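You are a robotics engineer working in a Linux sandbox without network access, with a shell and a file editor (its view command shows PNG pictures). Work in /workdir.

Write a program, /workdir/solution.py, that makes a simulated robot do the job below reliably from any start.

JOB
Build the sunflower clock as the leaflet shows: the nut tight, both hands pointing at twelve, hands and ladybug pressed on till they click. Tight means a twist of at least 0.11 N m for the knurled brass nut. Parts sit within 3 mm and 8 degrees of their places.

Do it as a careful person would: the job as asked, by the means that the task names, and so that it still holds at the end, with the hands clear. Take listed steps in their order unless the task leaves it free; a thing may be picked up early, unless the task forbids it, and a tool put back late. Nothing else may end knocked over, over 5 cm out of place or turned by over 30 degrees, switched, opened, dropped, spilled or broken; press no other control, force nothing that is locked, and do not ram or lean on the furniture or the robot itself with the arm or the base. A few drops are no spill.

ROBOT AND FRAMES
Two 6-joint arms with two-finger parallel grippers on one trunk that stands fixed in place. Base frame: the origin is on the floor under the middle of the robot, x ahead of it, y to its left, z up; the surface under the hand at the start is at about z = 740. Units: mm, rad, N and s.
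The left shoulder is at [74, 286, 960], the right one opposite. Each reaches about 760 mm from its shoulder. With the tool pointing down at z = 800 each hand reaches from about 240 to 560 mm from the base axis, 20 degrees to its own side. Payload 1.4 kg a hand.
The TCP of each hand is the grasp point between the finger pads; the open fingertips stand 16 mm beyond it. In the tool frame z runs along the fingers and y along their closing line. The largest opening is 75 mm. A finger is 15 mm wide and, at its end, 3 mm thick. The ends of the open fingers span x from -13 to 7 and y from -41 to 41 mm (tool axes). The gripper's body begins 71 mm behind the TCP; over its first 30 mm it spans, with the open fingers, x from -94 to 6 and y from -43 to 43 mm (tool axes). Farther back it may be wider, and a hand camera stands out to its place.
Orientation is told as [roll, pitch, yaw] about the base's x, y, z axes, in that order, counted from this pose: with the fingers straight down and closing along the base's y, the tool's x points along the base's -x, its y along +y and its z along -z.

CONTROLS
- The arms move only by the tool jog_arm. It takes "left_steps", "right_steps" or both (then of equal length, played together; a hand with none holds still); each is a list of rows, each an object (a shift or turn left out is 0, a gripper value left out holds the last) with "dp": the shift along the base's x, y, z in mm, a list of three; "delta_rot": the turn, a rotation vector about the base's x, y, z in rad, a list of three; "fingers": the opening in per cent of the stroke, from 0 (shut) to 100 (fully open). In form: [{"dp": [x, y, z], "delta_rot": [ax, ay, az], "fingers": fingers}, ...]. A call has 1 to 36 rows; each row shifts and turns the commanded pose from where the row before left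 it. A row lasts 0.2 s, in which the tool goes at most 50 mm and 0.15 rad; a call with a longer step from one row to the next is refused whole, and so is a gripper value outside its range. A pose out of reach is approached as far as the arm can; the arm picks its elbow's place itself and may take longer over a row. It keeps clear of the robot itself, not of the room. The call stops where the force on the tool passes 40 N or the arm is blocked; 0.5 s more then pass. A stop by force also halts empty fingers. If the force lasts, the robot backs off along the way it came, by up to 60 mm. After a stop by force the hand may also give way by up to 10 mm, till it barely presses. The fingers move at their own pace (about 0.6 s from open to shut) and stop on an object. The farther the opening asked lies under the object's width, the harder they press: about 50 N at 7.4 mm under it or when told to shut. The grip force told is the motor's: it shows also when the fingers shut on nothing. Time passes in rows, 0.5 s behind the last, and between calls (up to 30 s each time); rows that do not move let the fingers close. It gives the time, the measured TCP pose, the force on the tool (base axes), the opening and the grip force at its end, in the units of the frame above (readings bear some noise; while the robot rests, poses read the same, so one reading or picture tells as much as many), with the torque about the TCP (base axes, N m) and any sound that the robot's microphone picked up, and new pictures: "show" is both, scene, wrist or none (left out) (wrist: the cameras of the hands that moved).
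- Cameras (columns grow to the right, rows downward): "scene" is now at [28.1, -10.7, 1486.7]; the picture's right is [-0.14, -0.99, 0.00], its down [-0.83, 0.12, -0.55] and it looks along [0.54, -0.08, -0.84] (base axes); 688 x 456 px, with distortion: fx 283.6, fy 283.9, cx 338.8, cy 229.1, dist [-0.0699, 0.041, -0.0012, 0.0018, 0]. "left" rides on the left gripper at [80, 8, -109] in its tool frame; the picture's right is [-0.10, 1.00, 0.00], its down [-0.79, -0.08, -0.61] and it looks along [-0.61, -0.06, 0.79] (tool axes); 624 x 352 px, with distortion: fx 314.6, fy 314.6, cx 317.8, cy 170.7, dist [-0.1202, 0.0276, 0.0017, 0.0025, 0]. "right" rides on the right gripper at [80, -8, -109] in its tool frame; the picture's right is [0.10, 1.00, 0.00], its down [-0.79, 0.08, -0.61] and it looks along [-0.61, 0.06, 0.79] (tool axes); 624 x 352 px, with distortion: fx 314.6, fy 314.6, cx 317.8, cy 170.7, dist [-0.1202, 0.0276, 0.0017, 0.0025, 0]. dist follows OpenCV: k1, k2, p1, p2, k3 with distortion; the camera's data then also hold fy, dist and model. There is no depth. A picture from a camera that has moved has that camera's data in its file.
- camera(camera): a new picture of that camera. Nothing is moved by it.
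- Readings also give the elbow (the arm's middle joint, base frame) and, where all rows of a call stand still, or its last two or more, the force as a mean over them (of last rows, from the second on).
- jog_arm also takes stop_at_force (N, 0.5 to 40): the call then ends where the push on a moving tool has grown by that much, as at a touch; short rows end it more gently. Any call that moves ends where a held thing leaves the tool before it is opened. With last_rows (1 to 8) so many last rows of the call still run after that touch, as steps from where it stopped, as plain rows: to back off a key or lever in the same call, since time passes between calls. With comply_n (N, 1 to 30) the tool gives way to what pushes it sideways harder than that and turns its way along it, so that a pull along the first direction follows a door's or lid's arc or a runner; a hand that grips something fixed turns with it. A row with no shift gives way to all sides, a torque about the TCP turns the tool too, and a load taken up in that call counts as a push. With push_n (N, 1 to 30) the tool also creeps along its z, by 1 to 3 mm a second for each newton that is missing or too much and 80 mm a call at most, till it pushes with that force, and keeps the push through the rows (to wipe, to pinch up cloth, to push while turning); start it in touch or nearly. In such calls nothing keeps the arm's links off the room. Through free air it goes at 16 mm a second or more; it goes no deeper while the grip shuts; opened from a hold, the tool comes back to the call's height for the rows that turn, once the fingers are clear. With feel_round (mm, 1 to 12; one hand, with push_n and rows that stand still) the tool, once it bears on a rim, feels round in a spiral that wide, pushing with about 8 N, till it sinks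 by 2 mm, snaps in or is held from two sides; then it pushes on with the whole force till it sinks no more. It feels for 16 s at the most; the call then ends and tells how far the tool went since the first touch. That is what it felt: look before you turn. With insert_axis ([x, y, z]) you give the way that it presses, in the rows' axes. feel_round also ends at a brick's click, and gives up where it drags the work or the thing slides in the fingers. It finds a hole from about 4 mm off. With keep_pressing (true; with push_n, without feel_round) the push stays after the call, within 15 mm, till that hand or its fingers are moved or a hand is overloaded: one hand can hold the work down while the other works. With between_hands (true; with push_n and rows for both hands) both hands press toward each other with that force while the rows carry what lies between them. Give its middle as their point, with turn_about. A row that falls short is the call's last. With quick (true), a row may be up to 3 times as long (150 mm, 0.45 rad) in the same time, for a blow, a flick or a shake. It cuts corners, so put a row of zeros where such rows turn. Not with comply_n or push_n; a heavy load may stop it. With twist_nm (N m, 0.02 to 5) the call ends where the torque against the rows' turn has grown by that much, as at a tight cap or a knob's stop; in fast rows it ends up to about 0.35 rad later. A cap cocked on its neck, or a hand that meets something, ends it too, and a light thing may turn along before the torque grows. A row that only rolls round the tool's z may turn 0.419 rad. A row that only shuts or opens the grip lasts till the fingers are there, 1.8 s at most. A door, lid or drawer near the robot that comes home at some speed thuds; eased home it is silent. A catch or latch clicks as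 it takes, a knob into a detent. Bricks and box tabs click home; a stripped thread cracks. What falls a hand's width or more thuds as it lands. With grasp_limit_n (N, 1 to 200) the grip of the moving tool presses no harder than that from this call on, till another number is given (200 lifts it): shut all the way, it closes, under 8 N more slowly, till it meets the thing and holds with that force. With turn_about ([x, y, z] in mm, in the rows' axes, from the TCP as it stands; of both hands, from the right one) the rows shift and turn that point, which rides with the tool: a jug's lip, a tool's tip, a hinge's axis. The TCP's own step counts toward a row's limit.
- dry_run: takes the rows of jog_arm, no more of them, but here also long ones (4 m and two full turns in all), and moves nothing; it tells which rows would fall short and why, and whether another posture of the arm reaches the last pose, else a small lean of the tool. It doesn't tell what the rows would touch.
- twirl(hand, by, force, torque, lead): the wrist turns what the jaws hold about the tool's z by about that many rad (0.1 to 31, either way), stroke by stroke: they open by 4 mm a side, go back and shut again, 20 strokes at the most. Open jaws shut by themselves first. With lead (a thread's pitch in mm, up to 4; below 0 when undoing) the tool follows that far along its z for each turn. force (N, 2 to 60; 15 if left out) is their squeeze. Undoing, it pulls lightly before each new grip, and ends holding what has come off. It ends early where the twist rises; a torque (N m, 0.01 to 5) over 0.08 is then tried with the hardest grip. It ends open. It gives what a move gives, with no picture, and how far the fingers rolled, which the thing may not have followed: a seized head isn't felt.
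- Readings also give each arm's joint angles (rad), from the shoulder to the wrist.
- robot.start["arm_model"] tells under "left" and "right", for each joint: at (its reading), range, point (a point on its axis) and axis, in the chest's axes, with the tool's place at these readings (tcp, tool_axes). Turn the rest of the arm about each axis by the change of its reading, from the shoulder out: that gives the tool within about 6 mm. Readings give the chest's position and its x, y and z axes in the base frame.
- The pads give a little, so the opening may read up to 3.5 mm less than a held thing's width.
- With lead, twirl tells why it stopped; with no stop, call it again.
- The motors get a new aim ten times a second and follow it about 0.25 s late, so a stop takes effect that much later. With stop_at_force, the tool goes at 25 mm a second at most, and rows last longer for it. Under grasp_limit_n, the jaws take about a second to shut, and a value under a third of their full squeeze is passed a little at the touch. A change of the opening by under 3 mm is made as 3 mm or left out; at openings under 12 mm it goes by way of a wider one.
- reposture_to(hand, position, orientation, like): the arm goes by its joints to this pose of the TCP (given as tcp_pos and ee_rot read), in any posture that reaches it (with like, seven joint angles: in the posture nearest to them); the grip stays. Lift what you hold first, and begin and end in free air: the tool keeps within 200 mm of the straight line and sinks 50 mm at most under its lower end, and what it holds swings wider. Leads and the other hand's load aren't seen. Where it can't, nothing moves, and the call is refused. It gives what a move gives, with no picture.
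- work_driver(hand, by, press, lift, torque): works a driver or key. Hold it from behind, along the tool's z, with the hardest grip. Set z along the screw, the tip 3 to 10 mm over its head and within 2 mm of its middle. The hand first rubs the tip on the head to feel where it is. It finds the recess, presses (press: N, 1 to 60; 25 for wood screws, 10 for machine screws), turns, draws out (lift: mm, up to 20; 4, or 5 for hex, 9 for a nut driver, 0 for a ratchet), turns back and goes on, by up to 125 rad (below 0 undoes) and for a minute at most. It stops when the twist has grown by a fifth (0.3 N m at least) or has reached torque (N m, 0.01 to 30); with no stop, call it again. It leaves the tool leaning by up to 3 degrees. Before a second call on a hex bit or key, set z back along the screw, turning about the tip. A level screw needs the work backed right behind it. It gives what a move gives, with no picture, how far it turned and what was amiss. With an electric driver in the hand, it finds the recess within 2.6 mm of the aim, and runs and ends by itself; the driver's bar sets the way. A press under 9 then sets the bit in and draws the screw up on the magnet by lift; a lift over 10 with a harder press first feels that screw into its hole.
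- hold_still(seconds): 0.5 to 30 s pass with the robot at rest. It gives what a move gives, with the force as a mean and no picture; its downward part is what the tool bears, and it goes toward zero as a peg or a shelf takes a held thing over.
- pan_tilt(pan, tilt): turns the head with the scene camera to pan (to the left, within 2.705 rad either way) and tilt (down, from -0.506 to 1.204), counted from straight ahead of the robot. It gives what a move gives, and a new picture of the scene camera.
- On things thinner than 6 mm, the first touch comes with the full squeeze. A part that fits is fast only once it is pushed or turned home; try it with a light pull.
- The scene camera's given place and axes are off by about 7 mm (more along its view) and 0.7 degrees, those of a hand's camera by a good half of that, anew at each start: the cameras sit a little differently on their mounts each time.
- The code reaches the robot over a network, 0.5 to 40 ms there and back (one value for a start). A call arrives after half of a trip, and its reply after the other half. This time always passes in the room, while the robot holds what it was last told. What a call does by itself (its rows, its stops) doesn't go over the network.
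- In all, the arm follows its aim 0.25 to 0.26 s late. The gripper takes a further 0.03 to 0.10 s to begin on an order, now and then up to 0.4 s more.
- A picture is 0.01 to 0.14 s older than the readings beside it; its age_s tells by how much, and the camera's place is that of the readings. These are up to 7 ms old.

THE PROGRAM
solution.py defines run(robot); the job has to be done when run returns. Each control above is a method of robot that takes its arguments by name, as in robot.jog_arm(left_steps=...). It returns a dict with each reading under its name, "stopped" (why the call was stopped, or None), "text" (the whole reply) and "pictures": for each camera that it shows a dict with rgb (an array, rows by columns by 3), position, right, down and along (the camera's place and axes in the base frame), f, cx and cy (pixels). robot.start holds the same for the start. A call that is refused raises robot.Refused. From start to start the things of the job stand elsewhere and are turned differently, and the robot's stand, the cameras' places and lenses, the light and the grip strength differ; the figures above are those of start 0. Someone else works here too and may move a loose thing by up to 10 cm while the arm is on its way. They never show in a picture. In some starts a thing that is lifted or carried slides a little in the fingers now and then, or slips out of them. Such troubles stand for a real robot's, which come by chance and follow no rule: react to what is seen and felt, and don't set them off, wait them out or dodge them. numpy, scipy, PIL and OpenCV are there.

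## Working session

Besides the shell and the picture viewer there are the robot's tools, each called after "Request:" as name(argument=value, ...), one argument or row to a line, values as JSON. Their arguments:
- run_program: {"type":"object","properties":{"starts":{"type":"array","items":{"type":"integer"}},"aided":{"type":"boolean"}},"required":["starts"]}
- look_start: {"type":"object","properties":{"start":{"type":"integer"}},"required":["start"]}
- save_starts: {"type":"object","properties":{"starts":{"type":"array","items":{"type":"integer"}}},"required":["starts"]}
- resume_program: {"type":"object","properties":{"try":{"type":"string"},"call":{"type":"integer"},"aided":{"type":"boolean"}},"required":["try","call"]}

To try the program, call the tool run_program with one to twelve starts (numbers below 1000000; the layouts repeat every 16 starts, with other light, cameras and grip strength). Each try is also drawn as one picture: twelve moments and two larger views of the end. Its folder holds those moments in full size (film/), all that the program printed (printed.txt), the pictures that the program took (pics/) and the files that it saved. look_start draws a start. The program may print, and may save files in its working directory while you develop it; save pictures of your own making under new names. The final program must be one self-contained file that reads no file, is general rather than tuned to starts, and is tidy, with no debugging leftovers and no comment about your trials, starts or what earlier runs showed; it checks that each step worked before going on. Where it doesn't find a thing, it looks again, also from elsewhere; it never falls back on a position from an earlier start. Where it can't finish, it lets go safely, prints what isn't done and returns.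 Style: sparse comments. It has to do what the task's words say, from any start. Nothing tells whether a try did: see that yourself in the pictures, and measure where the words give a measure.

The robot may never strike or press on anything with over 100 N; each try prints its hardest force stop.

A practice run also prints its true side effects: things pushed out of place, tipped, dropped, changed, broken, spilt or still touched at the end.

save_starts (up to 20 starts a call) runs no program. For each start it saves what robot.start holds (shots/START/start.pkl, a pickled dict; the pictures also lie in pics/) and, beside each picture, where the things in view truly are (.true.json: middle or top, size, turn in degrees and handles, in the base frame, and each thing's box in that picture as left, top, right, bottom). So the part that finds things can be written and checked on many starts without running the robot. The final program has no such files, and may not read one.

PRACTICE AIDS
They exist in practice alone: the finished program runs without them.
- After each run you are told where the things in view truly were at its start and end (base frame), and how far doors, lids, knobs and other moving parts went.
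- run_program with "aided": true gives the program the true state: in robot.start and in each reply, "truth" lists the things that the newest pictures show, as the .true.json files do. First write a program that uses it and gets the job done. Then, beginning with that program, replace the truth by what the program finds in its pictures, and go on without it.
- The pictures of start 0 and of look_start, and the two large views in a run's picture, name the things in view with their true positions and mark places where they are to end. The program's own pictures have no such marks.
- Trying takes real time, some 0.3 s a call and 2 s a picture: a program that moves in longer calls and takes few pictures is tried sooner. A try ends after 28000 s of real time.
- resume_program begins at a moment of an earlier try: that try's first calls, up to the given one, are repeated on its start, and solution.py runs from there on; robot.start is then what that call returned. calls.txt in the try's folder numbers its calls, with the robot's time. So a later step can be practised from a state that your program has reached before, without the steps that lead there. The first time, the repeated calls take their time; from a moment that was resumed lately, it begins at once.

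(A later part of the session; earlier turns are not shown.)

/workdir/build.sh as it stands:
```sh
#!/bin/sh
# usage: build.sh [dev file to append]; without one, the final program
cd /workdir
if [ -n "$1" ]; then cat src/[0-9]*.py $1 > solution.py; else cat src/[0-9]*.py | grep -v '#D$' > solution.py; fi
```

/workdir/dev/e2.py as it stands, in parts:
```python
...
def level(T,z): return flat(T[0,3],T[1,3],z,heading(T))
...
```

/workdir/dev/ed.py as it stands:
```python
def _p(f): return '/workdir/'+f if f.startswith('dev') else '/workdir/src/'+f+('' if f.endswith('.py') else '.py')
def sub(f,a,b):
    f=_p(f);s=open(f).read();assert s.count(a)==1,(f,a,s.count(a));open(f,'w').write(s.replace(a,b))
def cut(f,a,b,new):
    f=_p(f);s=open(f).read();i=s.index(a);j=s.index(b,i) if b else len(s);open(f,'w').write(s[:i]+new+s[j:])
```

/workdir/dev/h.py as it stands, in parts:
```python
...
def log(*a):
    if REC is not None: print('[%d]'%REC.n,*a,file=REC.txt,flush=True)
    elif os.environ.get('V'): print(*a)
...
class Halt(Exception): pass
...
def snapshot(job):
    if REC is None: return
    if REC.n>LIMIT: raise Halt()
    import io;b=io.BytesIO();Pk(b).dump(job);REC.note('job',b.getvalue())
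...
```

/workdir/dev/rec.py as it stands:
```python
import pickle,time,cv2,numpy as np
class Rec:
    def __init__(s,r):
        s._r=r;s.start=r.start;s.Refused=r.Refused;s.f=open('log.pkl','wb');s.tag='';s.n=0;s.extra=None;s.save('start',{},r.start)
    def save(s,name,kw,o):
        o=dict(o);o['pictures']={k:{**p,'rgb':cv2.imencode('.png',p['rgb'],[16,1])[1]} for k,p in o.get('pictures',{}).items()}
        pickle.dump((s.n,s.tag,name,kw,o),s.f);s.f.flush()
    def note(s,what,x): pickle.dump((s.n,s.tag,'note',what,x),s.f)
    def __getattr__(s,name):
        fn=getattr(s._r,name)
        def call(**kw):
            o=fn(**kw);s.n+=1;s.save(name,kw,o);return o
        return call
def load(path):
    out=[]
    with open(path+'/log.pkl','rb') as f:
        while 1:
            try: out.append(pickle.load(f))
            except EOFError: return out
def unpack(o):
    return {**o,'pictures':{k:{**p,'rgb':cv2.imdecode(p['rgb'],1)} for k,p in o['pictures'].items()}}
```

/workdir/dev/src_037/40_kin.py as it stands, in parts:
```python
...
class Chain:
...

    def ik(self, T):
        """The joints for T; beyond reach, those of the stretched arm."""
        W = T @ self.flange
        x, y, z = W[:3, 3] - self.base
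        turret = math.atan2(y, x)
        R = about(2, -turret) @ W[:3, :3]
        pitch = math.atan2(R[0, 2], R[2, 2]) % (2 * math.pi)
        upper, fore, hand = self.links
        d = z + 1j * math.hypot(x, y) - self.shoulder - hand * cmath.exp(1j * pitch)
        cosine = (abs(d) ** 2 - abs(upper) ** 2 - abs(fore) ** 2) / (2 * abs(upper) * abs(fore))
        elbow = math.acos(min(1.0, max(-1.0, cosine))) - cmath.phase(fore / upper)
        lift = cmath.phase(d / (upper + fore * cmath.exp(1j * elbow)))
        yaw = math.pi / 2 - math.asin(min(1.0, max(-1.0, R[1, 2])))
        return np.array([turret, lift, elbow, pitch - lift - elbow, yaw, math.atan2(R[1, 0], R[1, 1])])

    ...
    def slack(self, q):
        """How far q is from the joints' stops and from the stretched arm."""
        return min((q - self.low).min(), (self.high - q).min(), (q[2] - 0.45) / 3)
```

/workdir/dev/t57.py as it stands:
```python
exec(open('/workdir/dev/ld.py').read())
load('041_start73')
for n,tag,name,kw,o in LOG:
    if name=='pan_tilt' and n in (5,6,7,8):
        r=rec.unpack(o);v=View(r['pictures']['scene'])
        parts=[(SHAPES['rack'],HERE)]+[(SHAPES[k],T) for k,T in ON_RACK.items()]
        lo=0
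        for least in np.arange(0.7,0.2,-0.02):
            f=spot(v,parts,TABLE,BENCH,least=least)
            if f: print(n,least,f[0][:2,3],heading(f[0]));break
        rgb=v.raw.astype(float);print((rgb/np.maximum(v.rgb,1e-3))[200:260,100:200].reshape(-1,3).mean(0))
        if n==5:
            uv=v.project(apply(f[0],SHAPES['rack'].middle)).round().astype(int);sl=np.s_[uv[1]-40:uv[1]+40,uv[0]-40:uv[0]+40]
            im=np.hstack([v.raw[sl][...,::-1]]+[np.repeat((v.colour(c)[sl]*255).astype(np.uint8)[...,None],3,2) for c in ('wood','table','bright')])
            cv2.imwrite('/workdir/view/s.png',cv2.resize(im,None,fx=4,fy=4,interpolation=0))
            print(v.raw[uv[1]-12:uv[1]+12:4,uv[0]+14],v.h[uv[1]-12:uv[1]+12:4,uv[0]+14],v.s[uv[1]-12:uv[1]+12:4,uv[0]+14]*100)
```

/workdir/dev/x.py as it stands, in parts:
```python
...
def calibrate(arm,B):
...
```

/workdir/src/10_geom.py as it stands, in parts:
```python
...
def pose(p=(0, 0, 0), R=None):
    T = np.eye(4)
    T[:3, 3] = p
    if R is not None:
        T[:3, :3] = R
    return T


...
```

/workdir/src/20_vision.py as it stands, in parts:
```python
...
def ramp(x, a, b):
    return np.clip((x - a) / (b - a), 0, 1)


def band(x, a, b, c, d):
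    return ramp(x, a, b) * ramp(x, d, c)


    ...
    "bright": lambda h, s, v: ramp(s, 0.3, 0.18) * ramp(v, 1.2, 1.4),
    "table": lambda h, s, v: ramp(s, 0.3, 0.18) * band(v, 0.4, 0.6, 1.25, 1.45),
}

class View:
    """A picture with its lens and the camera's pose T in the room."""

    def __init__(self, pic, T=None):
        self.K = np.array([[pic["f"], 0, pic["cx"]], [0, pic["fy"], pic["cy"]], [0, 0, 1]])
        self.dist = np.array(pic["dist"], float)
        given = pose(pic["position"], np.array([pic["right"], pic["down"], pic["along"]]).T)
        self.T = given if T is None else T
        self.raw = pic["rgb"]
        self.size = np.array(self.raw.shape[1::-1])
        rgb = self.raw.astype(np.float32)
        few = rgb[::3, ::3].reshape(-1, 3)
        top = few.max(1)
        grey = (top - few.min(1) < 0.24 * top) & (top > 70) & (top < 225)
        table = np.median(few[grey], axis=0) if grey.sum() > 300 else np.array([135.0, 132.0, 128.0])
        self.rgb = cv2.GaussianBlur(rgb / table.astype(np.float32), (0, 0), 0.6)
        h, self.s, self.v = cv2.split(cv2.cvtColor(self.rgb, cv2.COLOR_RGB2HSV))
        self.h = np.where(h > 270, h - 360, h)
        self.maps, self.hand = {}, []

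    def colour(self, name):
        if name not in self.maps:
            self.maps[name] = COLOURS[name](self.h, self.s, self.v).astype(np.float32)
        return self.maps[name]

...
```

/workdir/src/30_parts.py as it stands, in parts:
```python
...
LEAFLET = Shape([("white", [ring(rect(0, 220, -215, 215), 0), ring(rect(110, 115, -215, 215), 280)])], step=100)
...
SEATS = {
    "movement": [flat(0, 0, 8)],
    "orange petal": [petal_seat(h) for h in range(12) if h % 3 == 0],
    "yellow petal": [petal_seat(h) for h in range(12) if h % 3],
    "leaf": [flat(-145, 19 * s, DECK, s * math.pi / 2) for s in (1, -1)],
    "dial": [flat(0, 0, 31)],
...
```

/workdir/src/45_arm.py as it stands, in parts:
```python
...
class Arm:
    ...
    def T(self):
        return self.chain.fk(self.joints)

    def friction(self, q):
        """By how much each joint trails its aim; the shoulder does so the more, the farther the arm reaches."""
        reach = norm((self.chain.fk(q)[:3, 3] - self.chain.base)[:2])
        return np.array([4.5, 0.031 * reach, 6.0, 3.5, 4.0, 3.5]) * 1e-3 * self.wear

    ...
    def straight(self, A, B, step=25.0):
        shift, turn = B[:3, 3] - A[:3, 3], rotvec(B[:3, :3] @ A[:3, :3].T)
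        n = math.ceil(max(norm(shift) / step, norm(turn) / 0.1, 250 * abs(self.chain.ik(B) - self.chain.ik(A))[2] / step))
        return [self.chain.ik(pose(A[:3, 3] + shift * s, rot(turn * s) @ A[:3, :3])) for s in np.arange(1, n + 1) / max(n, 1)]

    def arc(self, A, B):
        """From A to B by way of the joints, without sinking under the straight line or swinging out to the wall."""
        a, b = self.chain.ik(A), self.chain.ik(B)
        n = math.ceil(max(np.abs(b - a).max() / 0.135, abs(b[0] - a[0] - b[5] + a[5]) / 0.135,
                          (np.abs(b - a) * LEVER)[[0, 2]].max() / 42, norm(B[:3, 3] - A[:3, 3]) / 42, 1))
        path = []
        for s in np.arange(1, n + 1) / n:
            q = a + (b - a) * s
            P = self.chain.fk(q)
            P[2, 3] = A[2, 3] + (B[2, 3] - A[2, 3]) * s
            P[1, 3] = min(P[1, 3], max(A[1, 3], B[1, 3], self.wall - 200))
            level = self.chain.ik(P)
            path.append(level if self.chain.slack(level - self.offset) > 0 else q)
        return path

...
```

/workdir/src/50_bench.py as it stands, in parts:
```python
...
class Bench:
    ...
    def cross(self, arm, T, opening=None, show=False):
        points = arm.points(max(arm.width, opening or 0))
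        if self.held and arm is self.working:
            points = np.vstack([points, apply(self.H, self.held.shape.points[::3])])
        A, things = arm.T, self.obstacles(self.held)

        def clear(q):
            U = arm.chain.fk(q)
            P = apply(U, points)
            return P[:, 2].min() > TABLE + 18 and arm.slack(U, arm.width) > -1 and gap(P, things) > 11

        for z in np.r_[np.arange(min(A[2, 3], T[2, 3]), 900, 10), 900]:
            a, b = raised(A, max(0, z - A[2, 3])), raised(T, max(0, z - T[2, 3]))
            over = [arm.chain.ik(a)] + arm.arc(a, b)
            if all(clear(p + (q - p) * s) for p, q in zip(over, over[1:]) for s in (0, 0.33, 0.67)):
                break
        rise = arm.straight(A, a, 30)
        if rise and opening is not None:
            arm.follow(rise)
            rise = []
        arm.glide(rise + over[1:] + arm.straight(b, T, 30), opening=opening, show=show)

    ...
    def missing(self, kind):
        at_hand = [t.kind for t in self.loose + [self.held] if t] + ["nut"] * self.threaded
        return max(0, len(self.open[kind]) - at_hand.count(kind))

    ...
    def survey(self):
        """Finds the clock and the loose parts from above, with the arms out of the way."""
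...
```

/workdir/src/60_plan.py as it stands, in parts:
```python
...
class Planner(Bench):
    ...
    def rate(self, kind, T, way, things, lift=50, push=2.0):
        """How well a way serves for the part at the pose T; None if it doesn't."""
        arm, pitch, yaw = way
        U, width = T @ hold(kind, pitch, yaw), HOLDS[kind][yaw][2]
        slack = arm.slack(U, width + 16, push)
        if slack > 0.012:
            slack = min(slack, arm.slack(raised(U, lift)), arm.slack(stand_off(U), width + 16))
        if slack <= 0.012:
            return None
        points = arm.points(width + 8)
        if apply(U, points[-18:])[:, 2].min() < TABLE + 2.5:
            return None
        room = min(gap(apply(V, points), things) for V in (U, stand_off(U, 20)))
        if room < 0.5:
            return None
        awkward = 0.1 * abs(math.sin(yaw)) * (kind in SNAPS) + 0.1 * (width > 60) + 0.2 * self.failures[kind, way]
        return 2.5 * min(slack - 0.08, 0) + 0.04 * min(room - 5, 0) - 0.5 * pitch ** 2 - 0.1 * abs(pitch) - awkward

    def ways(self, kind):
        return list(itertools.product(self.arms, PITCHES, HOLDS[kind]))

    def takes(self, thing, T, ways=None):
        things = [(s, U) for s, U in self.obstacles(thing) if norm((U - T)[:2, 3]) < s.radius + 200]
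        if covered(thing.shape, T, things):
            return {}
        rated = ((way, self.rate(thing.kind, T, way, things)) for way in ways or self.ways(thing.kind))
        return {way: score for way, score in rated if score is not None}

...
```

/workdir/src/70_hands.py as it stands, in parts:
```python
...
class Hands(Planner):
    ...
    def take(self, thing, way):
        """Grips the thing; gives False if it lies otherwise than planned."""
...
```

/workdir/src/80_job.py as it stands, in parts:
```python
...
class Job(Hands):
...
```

```bash
cd /workdir && cp -r src old/src_041 && cat > /tmp/e.py <<'E'
exec(open('/workdir/dev/ed.py').read())
sub('40_kin','''    def ik(self, T):
        """The joints for T; beyond reach, those of the stretched arm."""''','''    def ik(self, T, bend=0.25):
        """The joints for T; if the elbow would bend less than this, for T drawn in on the level."""''')
sub('40_kin','''        cosine = (abs(d)''','''        span = abs(upper + fore * cmath.exp(1j * bend))
        d = complex(d.real, min(d.imag, math.sqrt(max(0.0, span ** 2 - d.real ** 2))))
        cosine = (abs(d)''')
sub('40_kin','(q[2] - 0.45) / 3)','(q[2] - 0.45) / 4)')
sub('45_arm','''    def friction(self, q):''','''    def toward(self, T):
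        """True joints for T, as far as the arm follows without tilting the tool."""
        return self.chain.ik(T, 0.5 + self.offset[2])

    def friction(self, q):''')
sub('45_arm','250 * abs(self.chain.ik(B) - self.chain.ik(A))[2] / step))','250 * abs(self.toward(B) - self.toward(A))[2] / step))')
sub('45_arm','return [self.chain.ik(pose(A[:3, 3] + shift * s','return [self.toward(pose(A[:3, 3] + shift * s')
sub('45_arm','a, b = self.chain.ik(A), self.chain.ik(B)','a, b = self.toward(A), self.toward(B)')
sub('45_arm','level = self.chain.ik(P)','level = self.toward(P)')
sub('50_bench','over = [arm.chain.ik(a)]','over = [arm.toward(a)]')
sub('60_plan','return 2.5 * min(slack - 0.08, 0)','return 6 * min(slack - 0.07, 0)')
sub('20_vision','''        self.rgb = cv2.GaussianBlur(rgb / table''','''        rgb *= 1 + ramp(rgb, 245, 255) * CLIPPED
        self.rgb = cv2.GaussianBlur(rgb / table''')
sub('20_vision','''

class View:''','''# A channel that is clipped was brighter still; the bright things here are warm in colour.
CLIPPED = np.array([0.2, 0.1, 0.0], np.float32)


class View:''')
sub('20_vision','ramp(s, 0.3, 0.18) * band(v, 0.4, 0.6, 1.25, 1.45)','ramp(s, 0.3, 0.18) * ramp(v, 0.4, 0.6)')
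E
python /tmp/e.py; sed -n 130,300p src/20_vision.py; python dev/t57.py
```

```text
                edges += [(*e, k, -1) for e in zip(r, nxt[i], faces[i], faces[i + 1])]
            for i, s in enumerate(sides):
                edges += [(*e, k, -1) for e in zip(rings[i], rings[i + 1], np.roll(s, 1, 0), s)]
        self.walls, self.starts = np.vstack(self.planes), np.cumsum([0] + [len(p) for p in self.planes[:-1]])
        self.holes = [(c, inner) for c, _, inner in holes]
        for j, (_, rim, _) in enumerate(holes):
            nxt = np.roll(rim, -1, 0)
            up = unit(np.cross(rim, nxt).sum(0))
            edges += [(a, b, up, np.cross(up, unit(b - a)), -1, j) for a, b in zip(rim, nxt)]
        a, b, n1, n2, solid, hole = (np.array(x) for x in zip(*edges))
        self.a, self.b = a, b
        count = np.maximum(1, np.round(np.linalg.norm(b - a, axis=1) / step)).astype(int)
        self.edge = np.repeat(np.arange(len(a)), count)
        self.t = np.concatenate([(np.arange(n) + 0.5) / n for n in count])[:, None]
        e = self.edge
        self.points = a[e] + (b - a)[e] * self.t
        self.along = unit(b - a)[e]
        self.weight = np.minimum(1.0, np.linalg.norm(b - a, axis=1) / step)[e]
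        self.n1, self.n2, self.solid, self.hole = n1[e], n2[e], solid[e], hole[e]


def cast(rays, things, skip=None):
    """Depth and colour of what rays from the camera meet first; things are (shape, pose in the camera)."""
    depth = np.full(len(rays), np.inf)
    colour = np.full(len(rays), "", dtype="U8")
    length = (rays * rays).sum(1)
    for i, (shape, T) in enumerate(things):
        m = apply(T, shape.middle)
        if (m @ m - (rays @ m) ** 2 / length).min() > shape.bound ** 2:
            continue
        o, d = inv(T)[:3, 3], rays @ T[:3, :3]
        for k, (eq, (mid, radius)) in enumerate(zip(shape.planes, shape.balls)):
            m = mid - o
            near = m @ m - (d @ m) ** 2 / length < radius ** 2
            if i == 0 and skip is not None:
                near &= skip != k
            idx = np.flatnonzero(near)
            if not len(idx):
                continue
            slope = d[idx] @ eq[:, :3].T
            t = -(eq[:, :3] @ o + eq[:, 3]) / np.where(np.abs(slope) < 1e-9, 1e-9, slope)
            enter = np.where(slope < -1e-9, t, -np.inf).max(1)
            leave = np.where(slope >= -1e-9, t, np.inf).min(1)
            hit = (enter < leave) & (enter > 0) & (enter < depth[idx])
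            depth[idx[hit]] = enter[hit]
            colour[idx[hit]] = shape.colours[k]
    return depth, colour


def outline(view, shape, T, others, margin=2.5):
    """Visible outline samples of a shape at T (camera frame): indices, outward normals, colours within and without."""
    sight = inv(T)[:3, 3] - shape.points
    f1, f2 = (shape.n1 * sight).sum(1), (shape.n2 * sight).sum(1)
    idx = np.flatnonzero(np.where(shape.hole < 0, f1 * f2 < 0, f1 > 0.25 * np.linalg.norm(sight, axis=1)))
    X = apply(T, shape.points[idx])
    uv = view.pixels(X)
    keep = view.within(uv, 4) & (X[:, 2] > 20)
    idx, X, uv = idx[keep], X[keep], uv[keep]
    if not len(idx):
        return idx, uv, np.array([], "U8"), np.array([], "U8"), np.zeros(0)
    tangent = view.pixels(X + 0.5 * shape.along[idx] @ T[:3, :3].T) - uv
    span = np.linalg.norm(tangent, axis=1)
    normal = unit(np.c_[tangent[:, 1], -tangent[:, 0]])
    hole = shape.hole[idx]
    out = np.where(hole[:, None] < 0, shape.n1[idx] + shape.n2[idx], shape.n2[idx])
    normal *= np.sign(((view.pixels(X + 0.5 * out @ T[:3, :3].T) - uv) * normal).sum(1))[:, None]
    inner = np.array([shape.colours[s] if h < 0 else shape.holes[h][0] for s, h in zip(shape.solid[idx], hole)], "U8")
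    things = [(shape, T)] + list(others)
    skip = shape.solid[idx]
    depth, colour = cast(view.rays(np.r_[uv - margin * normal, uv + margin * normal]), things, np.r_[skip, skip])
    (d_in, d_out), (c_in, outer) = np.split(depth, 2), np.split(colour, 2)
    slack = X[:, 2] - 2.5 * margin * X[:, 2] / view.K[0, 0]
    outer = np.where(hole < 0, outer, np.array([shape.holes[h][1] if h >= 0 else "" for h in hole], "U8"))
    keep = ((d_in > slack) | ((c_in == inner) & (hole < 0))) & (d_out > slack) & (outer != inner)
    weight = shape.weight[idx] * np.minimum(1.0, span * 2 * X[:, 2] / view.K[0, 0]) ** 2
    return idx[keep], normal[keep], inner[keep], outer[keep], weight[keep]


def edges_near(view, uv, normal, inner, outer, reach):
    """Offset along each normal to the nearest edge with the right colour within, and its strength."""
    s = np.arange(-reach - 3, reach + 3.01, 0.5)
    grid = uv[:, None] + s[None, :, None] * normal[:, None]
    member = np.zeros(grid.shape[:2], np.float32)
    for name in set(inner):
        rows = inner == name
        member[rows] = sample(view.colour({"black": "dark"}.get(name, name)), grid[rows])
    rgb = sample(view.rgb, grid)
    dark = outer == "hole"
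    member[dark] = rgb[dark].max(2) / np.maximum(rgb[dark].max((1, 2)), 0.2)[:, None]
    drop = (member[:, 2:-10] + member[:, 4:-8] - member[:, 8:-4] - member[:, 10:-2]) / 2
    k = (drop * np.exp(-0.25 * (s[6:-6] / reach) ** 2)).argmax(1)
    n = np.arange(len(uv))
    strength, k = drop[n, k], k + 6
    within, without = rgb[n, k - 5], rgb[n, k + 5]
    # Judged across the part's own colour, its shading doesn't shift the edge.
    own = unit(within)
    vivid = ~dark & ~np.isin(inner, ("black", "brown", "white")) & ~np.isin(outer, ("black", "brown"))
    axis = without - within
    axis -= own * (own * axis).sum(1, keepdims=True) * np.where(vivid & (inner != "wood"), 0.85, 0.0)[:, None]
    line = (rgb * unit(axis)[:, None]).sum(2)
    slope = np.pad(line[:, 2:] - line[:, :-2], ((0, 0), (1, 1)))
    window = k[:, None] + np.arange(-4, 5)
    j = window[n, slope[n[:, None], window].argmax(1)]
    a, b, c = slope[n, j - 1], slope[n, j], slope[n, j + 1]
    offset = s[j] + 0.5 * np.clip(0.5 * (a - c) / np.minimum(a - 2 * b + c, -1e-6), -1, 1)
    return offset, ramp(strength, 0.15, 0.5) * ramp(b, 0.01, 0.04)


class Fit:
    """A pose, how many outline samples should show at it, and how many of them do."""

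    def __init__(self, T, total=0.0, count=0.0):
        self.T, self.total, self.count, self.share = T, total, count, count / max(total, 1e-9)

    def good(self, share=0.6, count=20):
        return self.share >= share and self.count >= count


def fit(view, parts, T, sigma, others=(), reaches=(8, 5, 3, 2, 2)):
    """Refines the pose T (camera frame) of a group of (shape, pose in the group) on its outlines.

    sigma is the doubt about the prior pose, in the group's own axes. Others may hide parts of it."""
    prior = T
    firm = 1 / np.asarray(sigma, float) ** 2
    P = drawn = None
    for reach in reaches:
        if P is None or np.abs(view.pixels(apply(T, P)) - drawn).mean() > 1.0:
            found = []
            for i, (shape, at) in enumerate(parts):
                rest = [(s, T @ a) for j, (s, a) in enumerate(parts) if j != i] + list(others)
                idx, normal, inner, outer, weight = outline(view, shape, T @ at, rest)
                found.append((apply(at, shape.points[idx]), normal, inner, outer, weight))
            P, normal, inner, outer, weight = (np.concatenate(x) for x in zip(*found))
            if len(P) < 6:
                return Fit(T)
            drawn = view.pixels(apply(T, P))
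        uv = view.pixels(apply(T, P))
        offset, strength = edges_near(view, uv, normal, inner, outer, reach)
        goal = (uv * normal).sum(1) + offset
        for scale in np.maximum(0.5, reach * np.array([0.6, 0.4, 0.25, 0.2])):
            here = (view.pixels(apply(T, P)) * normal).sum(1)
            J = np.stack([((view.pixels(apply(T @ twist(d), P)) * normal).sum(1) - here) / d.sum()
                          for d in np.diag([1e-2] * 3 + [1e-4] * 3)], 1)
            miss = goal - here
            w = weight * strength / (1 + (miss / scale) ** 2) ** 2 / max(1.0, scale) ** 2
            H = J.T @ (J * w[:, None])
            T = T @ twist(np.linalg.solve(H + np.diag(firm), J.T @ (w * miss) - firm * untwist(inv(prior) @ T)))
    return Fit(T, weight.sum(), weight[(np.abs(miss) < 1.2) & (strength > 0.3)].sum())


def refine(view, parts, T, sigma, others=(), reaches=(8, 5, 3, 2, 2)):
    """As fit, with all poses in the room and the camera's own gripper in the way."""
    eye = inv(view.T)
    found = fit(view, parts, eye @ T, sigma, view.hand + [(s, eye @ U) for s, U in others], reaches)
    found.T = view.T @ found.T
    return found


def gap(points, things):
    """The least distance of points from things, given as (shape, pose); at most 30."""
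    least = 30.0
    for shape, T in things:
        P = (points - T[:3, 3]) @ T[:3, :3]
        P = P[(np.hypot(P[:, 0], P[:, 1]) < shape.radius + least) & (P[:, 2] < shape.top + least)]
        if len(P):
            out = P @ shape.walls[:, :3].T + shape.walls[:, 3]
            least = min(least, np.maximum.reduceat(out, shape.starts, axis=1).min())
    return least
5 0.7 [ 457.5 -416.5] -1.5707963148700161
[173.6 170.9 153. ]
[[255 255 182]
 [255 255 194]
 [255 254 201]
 [255 255 201]
 [255 255 201]
 [254 255 204]] [50.5 49.2 47.1 48.1 48.3 50.8] [30.8 26.2 23.5 23.9 23.8 21.4]
6 0.7 [ 457.5 -416.5] -1.5707963148700161
[172.8 167.5 145.2]
7 0.7 [ 457.5 -412.5] -1.5707963148700161
[160.2 163.8 150.6]
8 0.7 [ 457.5 -412.5] -1.5707963148700161
[182.5 182.1 169. ]
```

```bash
cd /workdir && cat > dev/x4.py <<'E'

def run(robot):
    global REC
    REC=rec.Rec(robot);REC.txt=open('log.txt','w');job=Job(REC)
    def stop(arm,U): raise Halt()
    try:
        job.survey();job.calibrate(job.arms[0])
    except Trouble as e: print('TROUBLE',e);return
    print('missing',[(k,job.missing(k)) for k in SEATS if job.missing(k)],'leaflet',LEAFLET in job.fixtures,'wall',job.arms[1].wall)
    for kind in SEATS:
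        for it in range(2):
            opts=[(s,n,t,w) for n,t in enumerate(job.loose) if t.kind==kind for w,s in job.takes(t,t.T,[w for w in job.ways(kind) if w[0] is job.arms[0]]).items()]
            if not opts: log('NOWAY',kind);break
            s,n,t,w=max(opts,key=lambda o:o[0]);snapshot(job);log('LOOK',kind,t.T[:2,3],w[1:])
            job.close_in=stop
            try:
                job.take(t,w)
            except Halt: break
            except Trouble as e: print('TROUBLE',e);log('TROUBLE',e);break
            finally: del job.close_in
E
cat dev/h.py dev/x4.py > /tmp/x.py; ./build.sh /tmp/x.py
```

```text
(no output)
```

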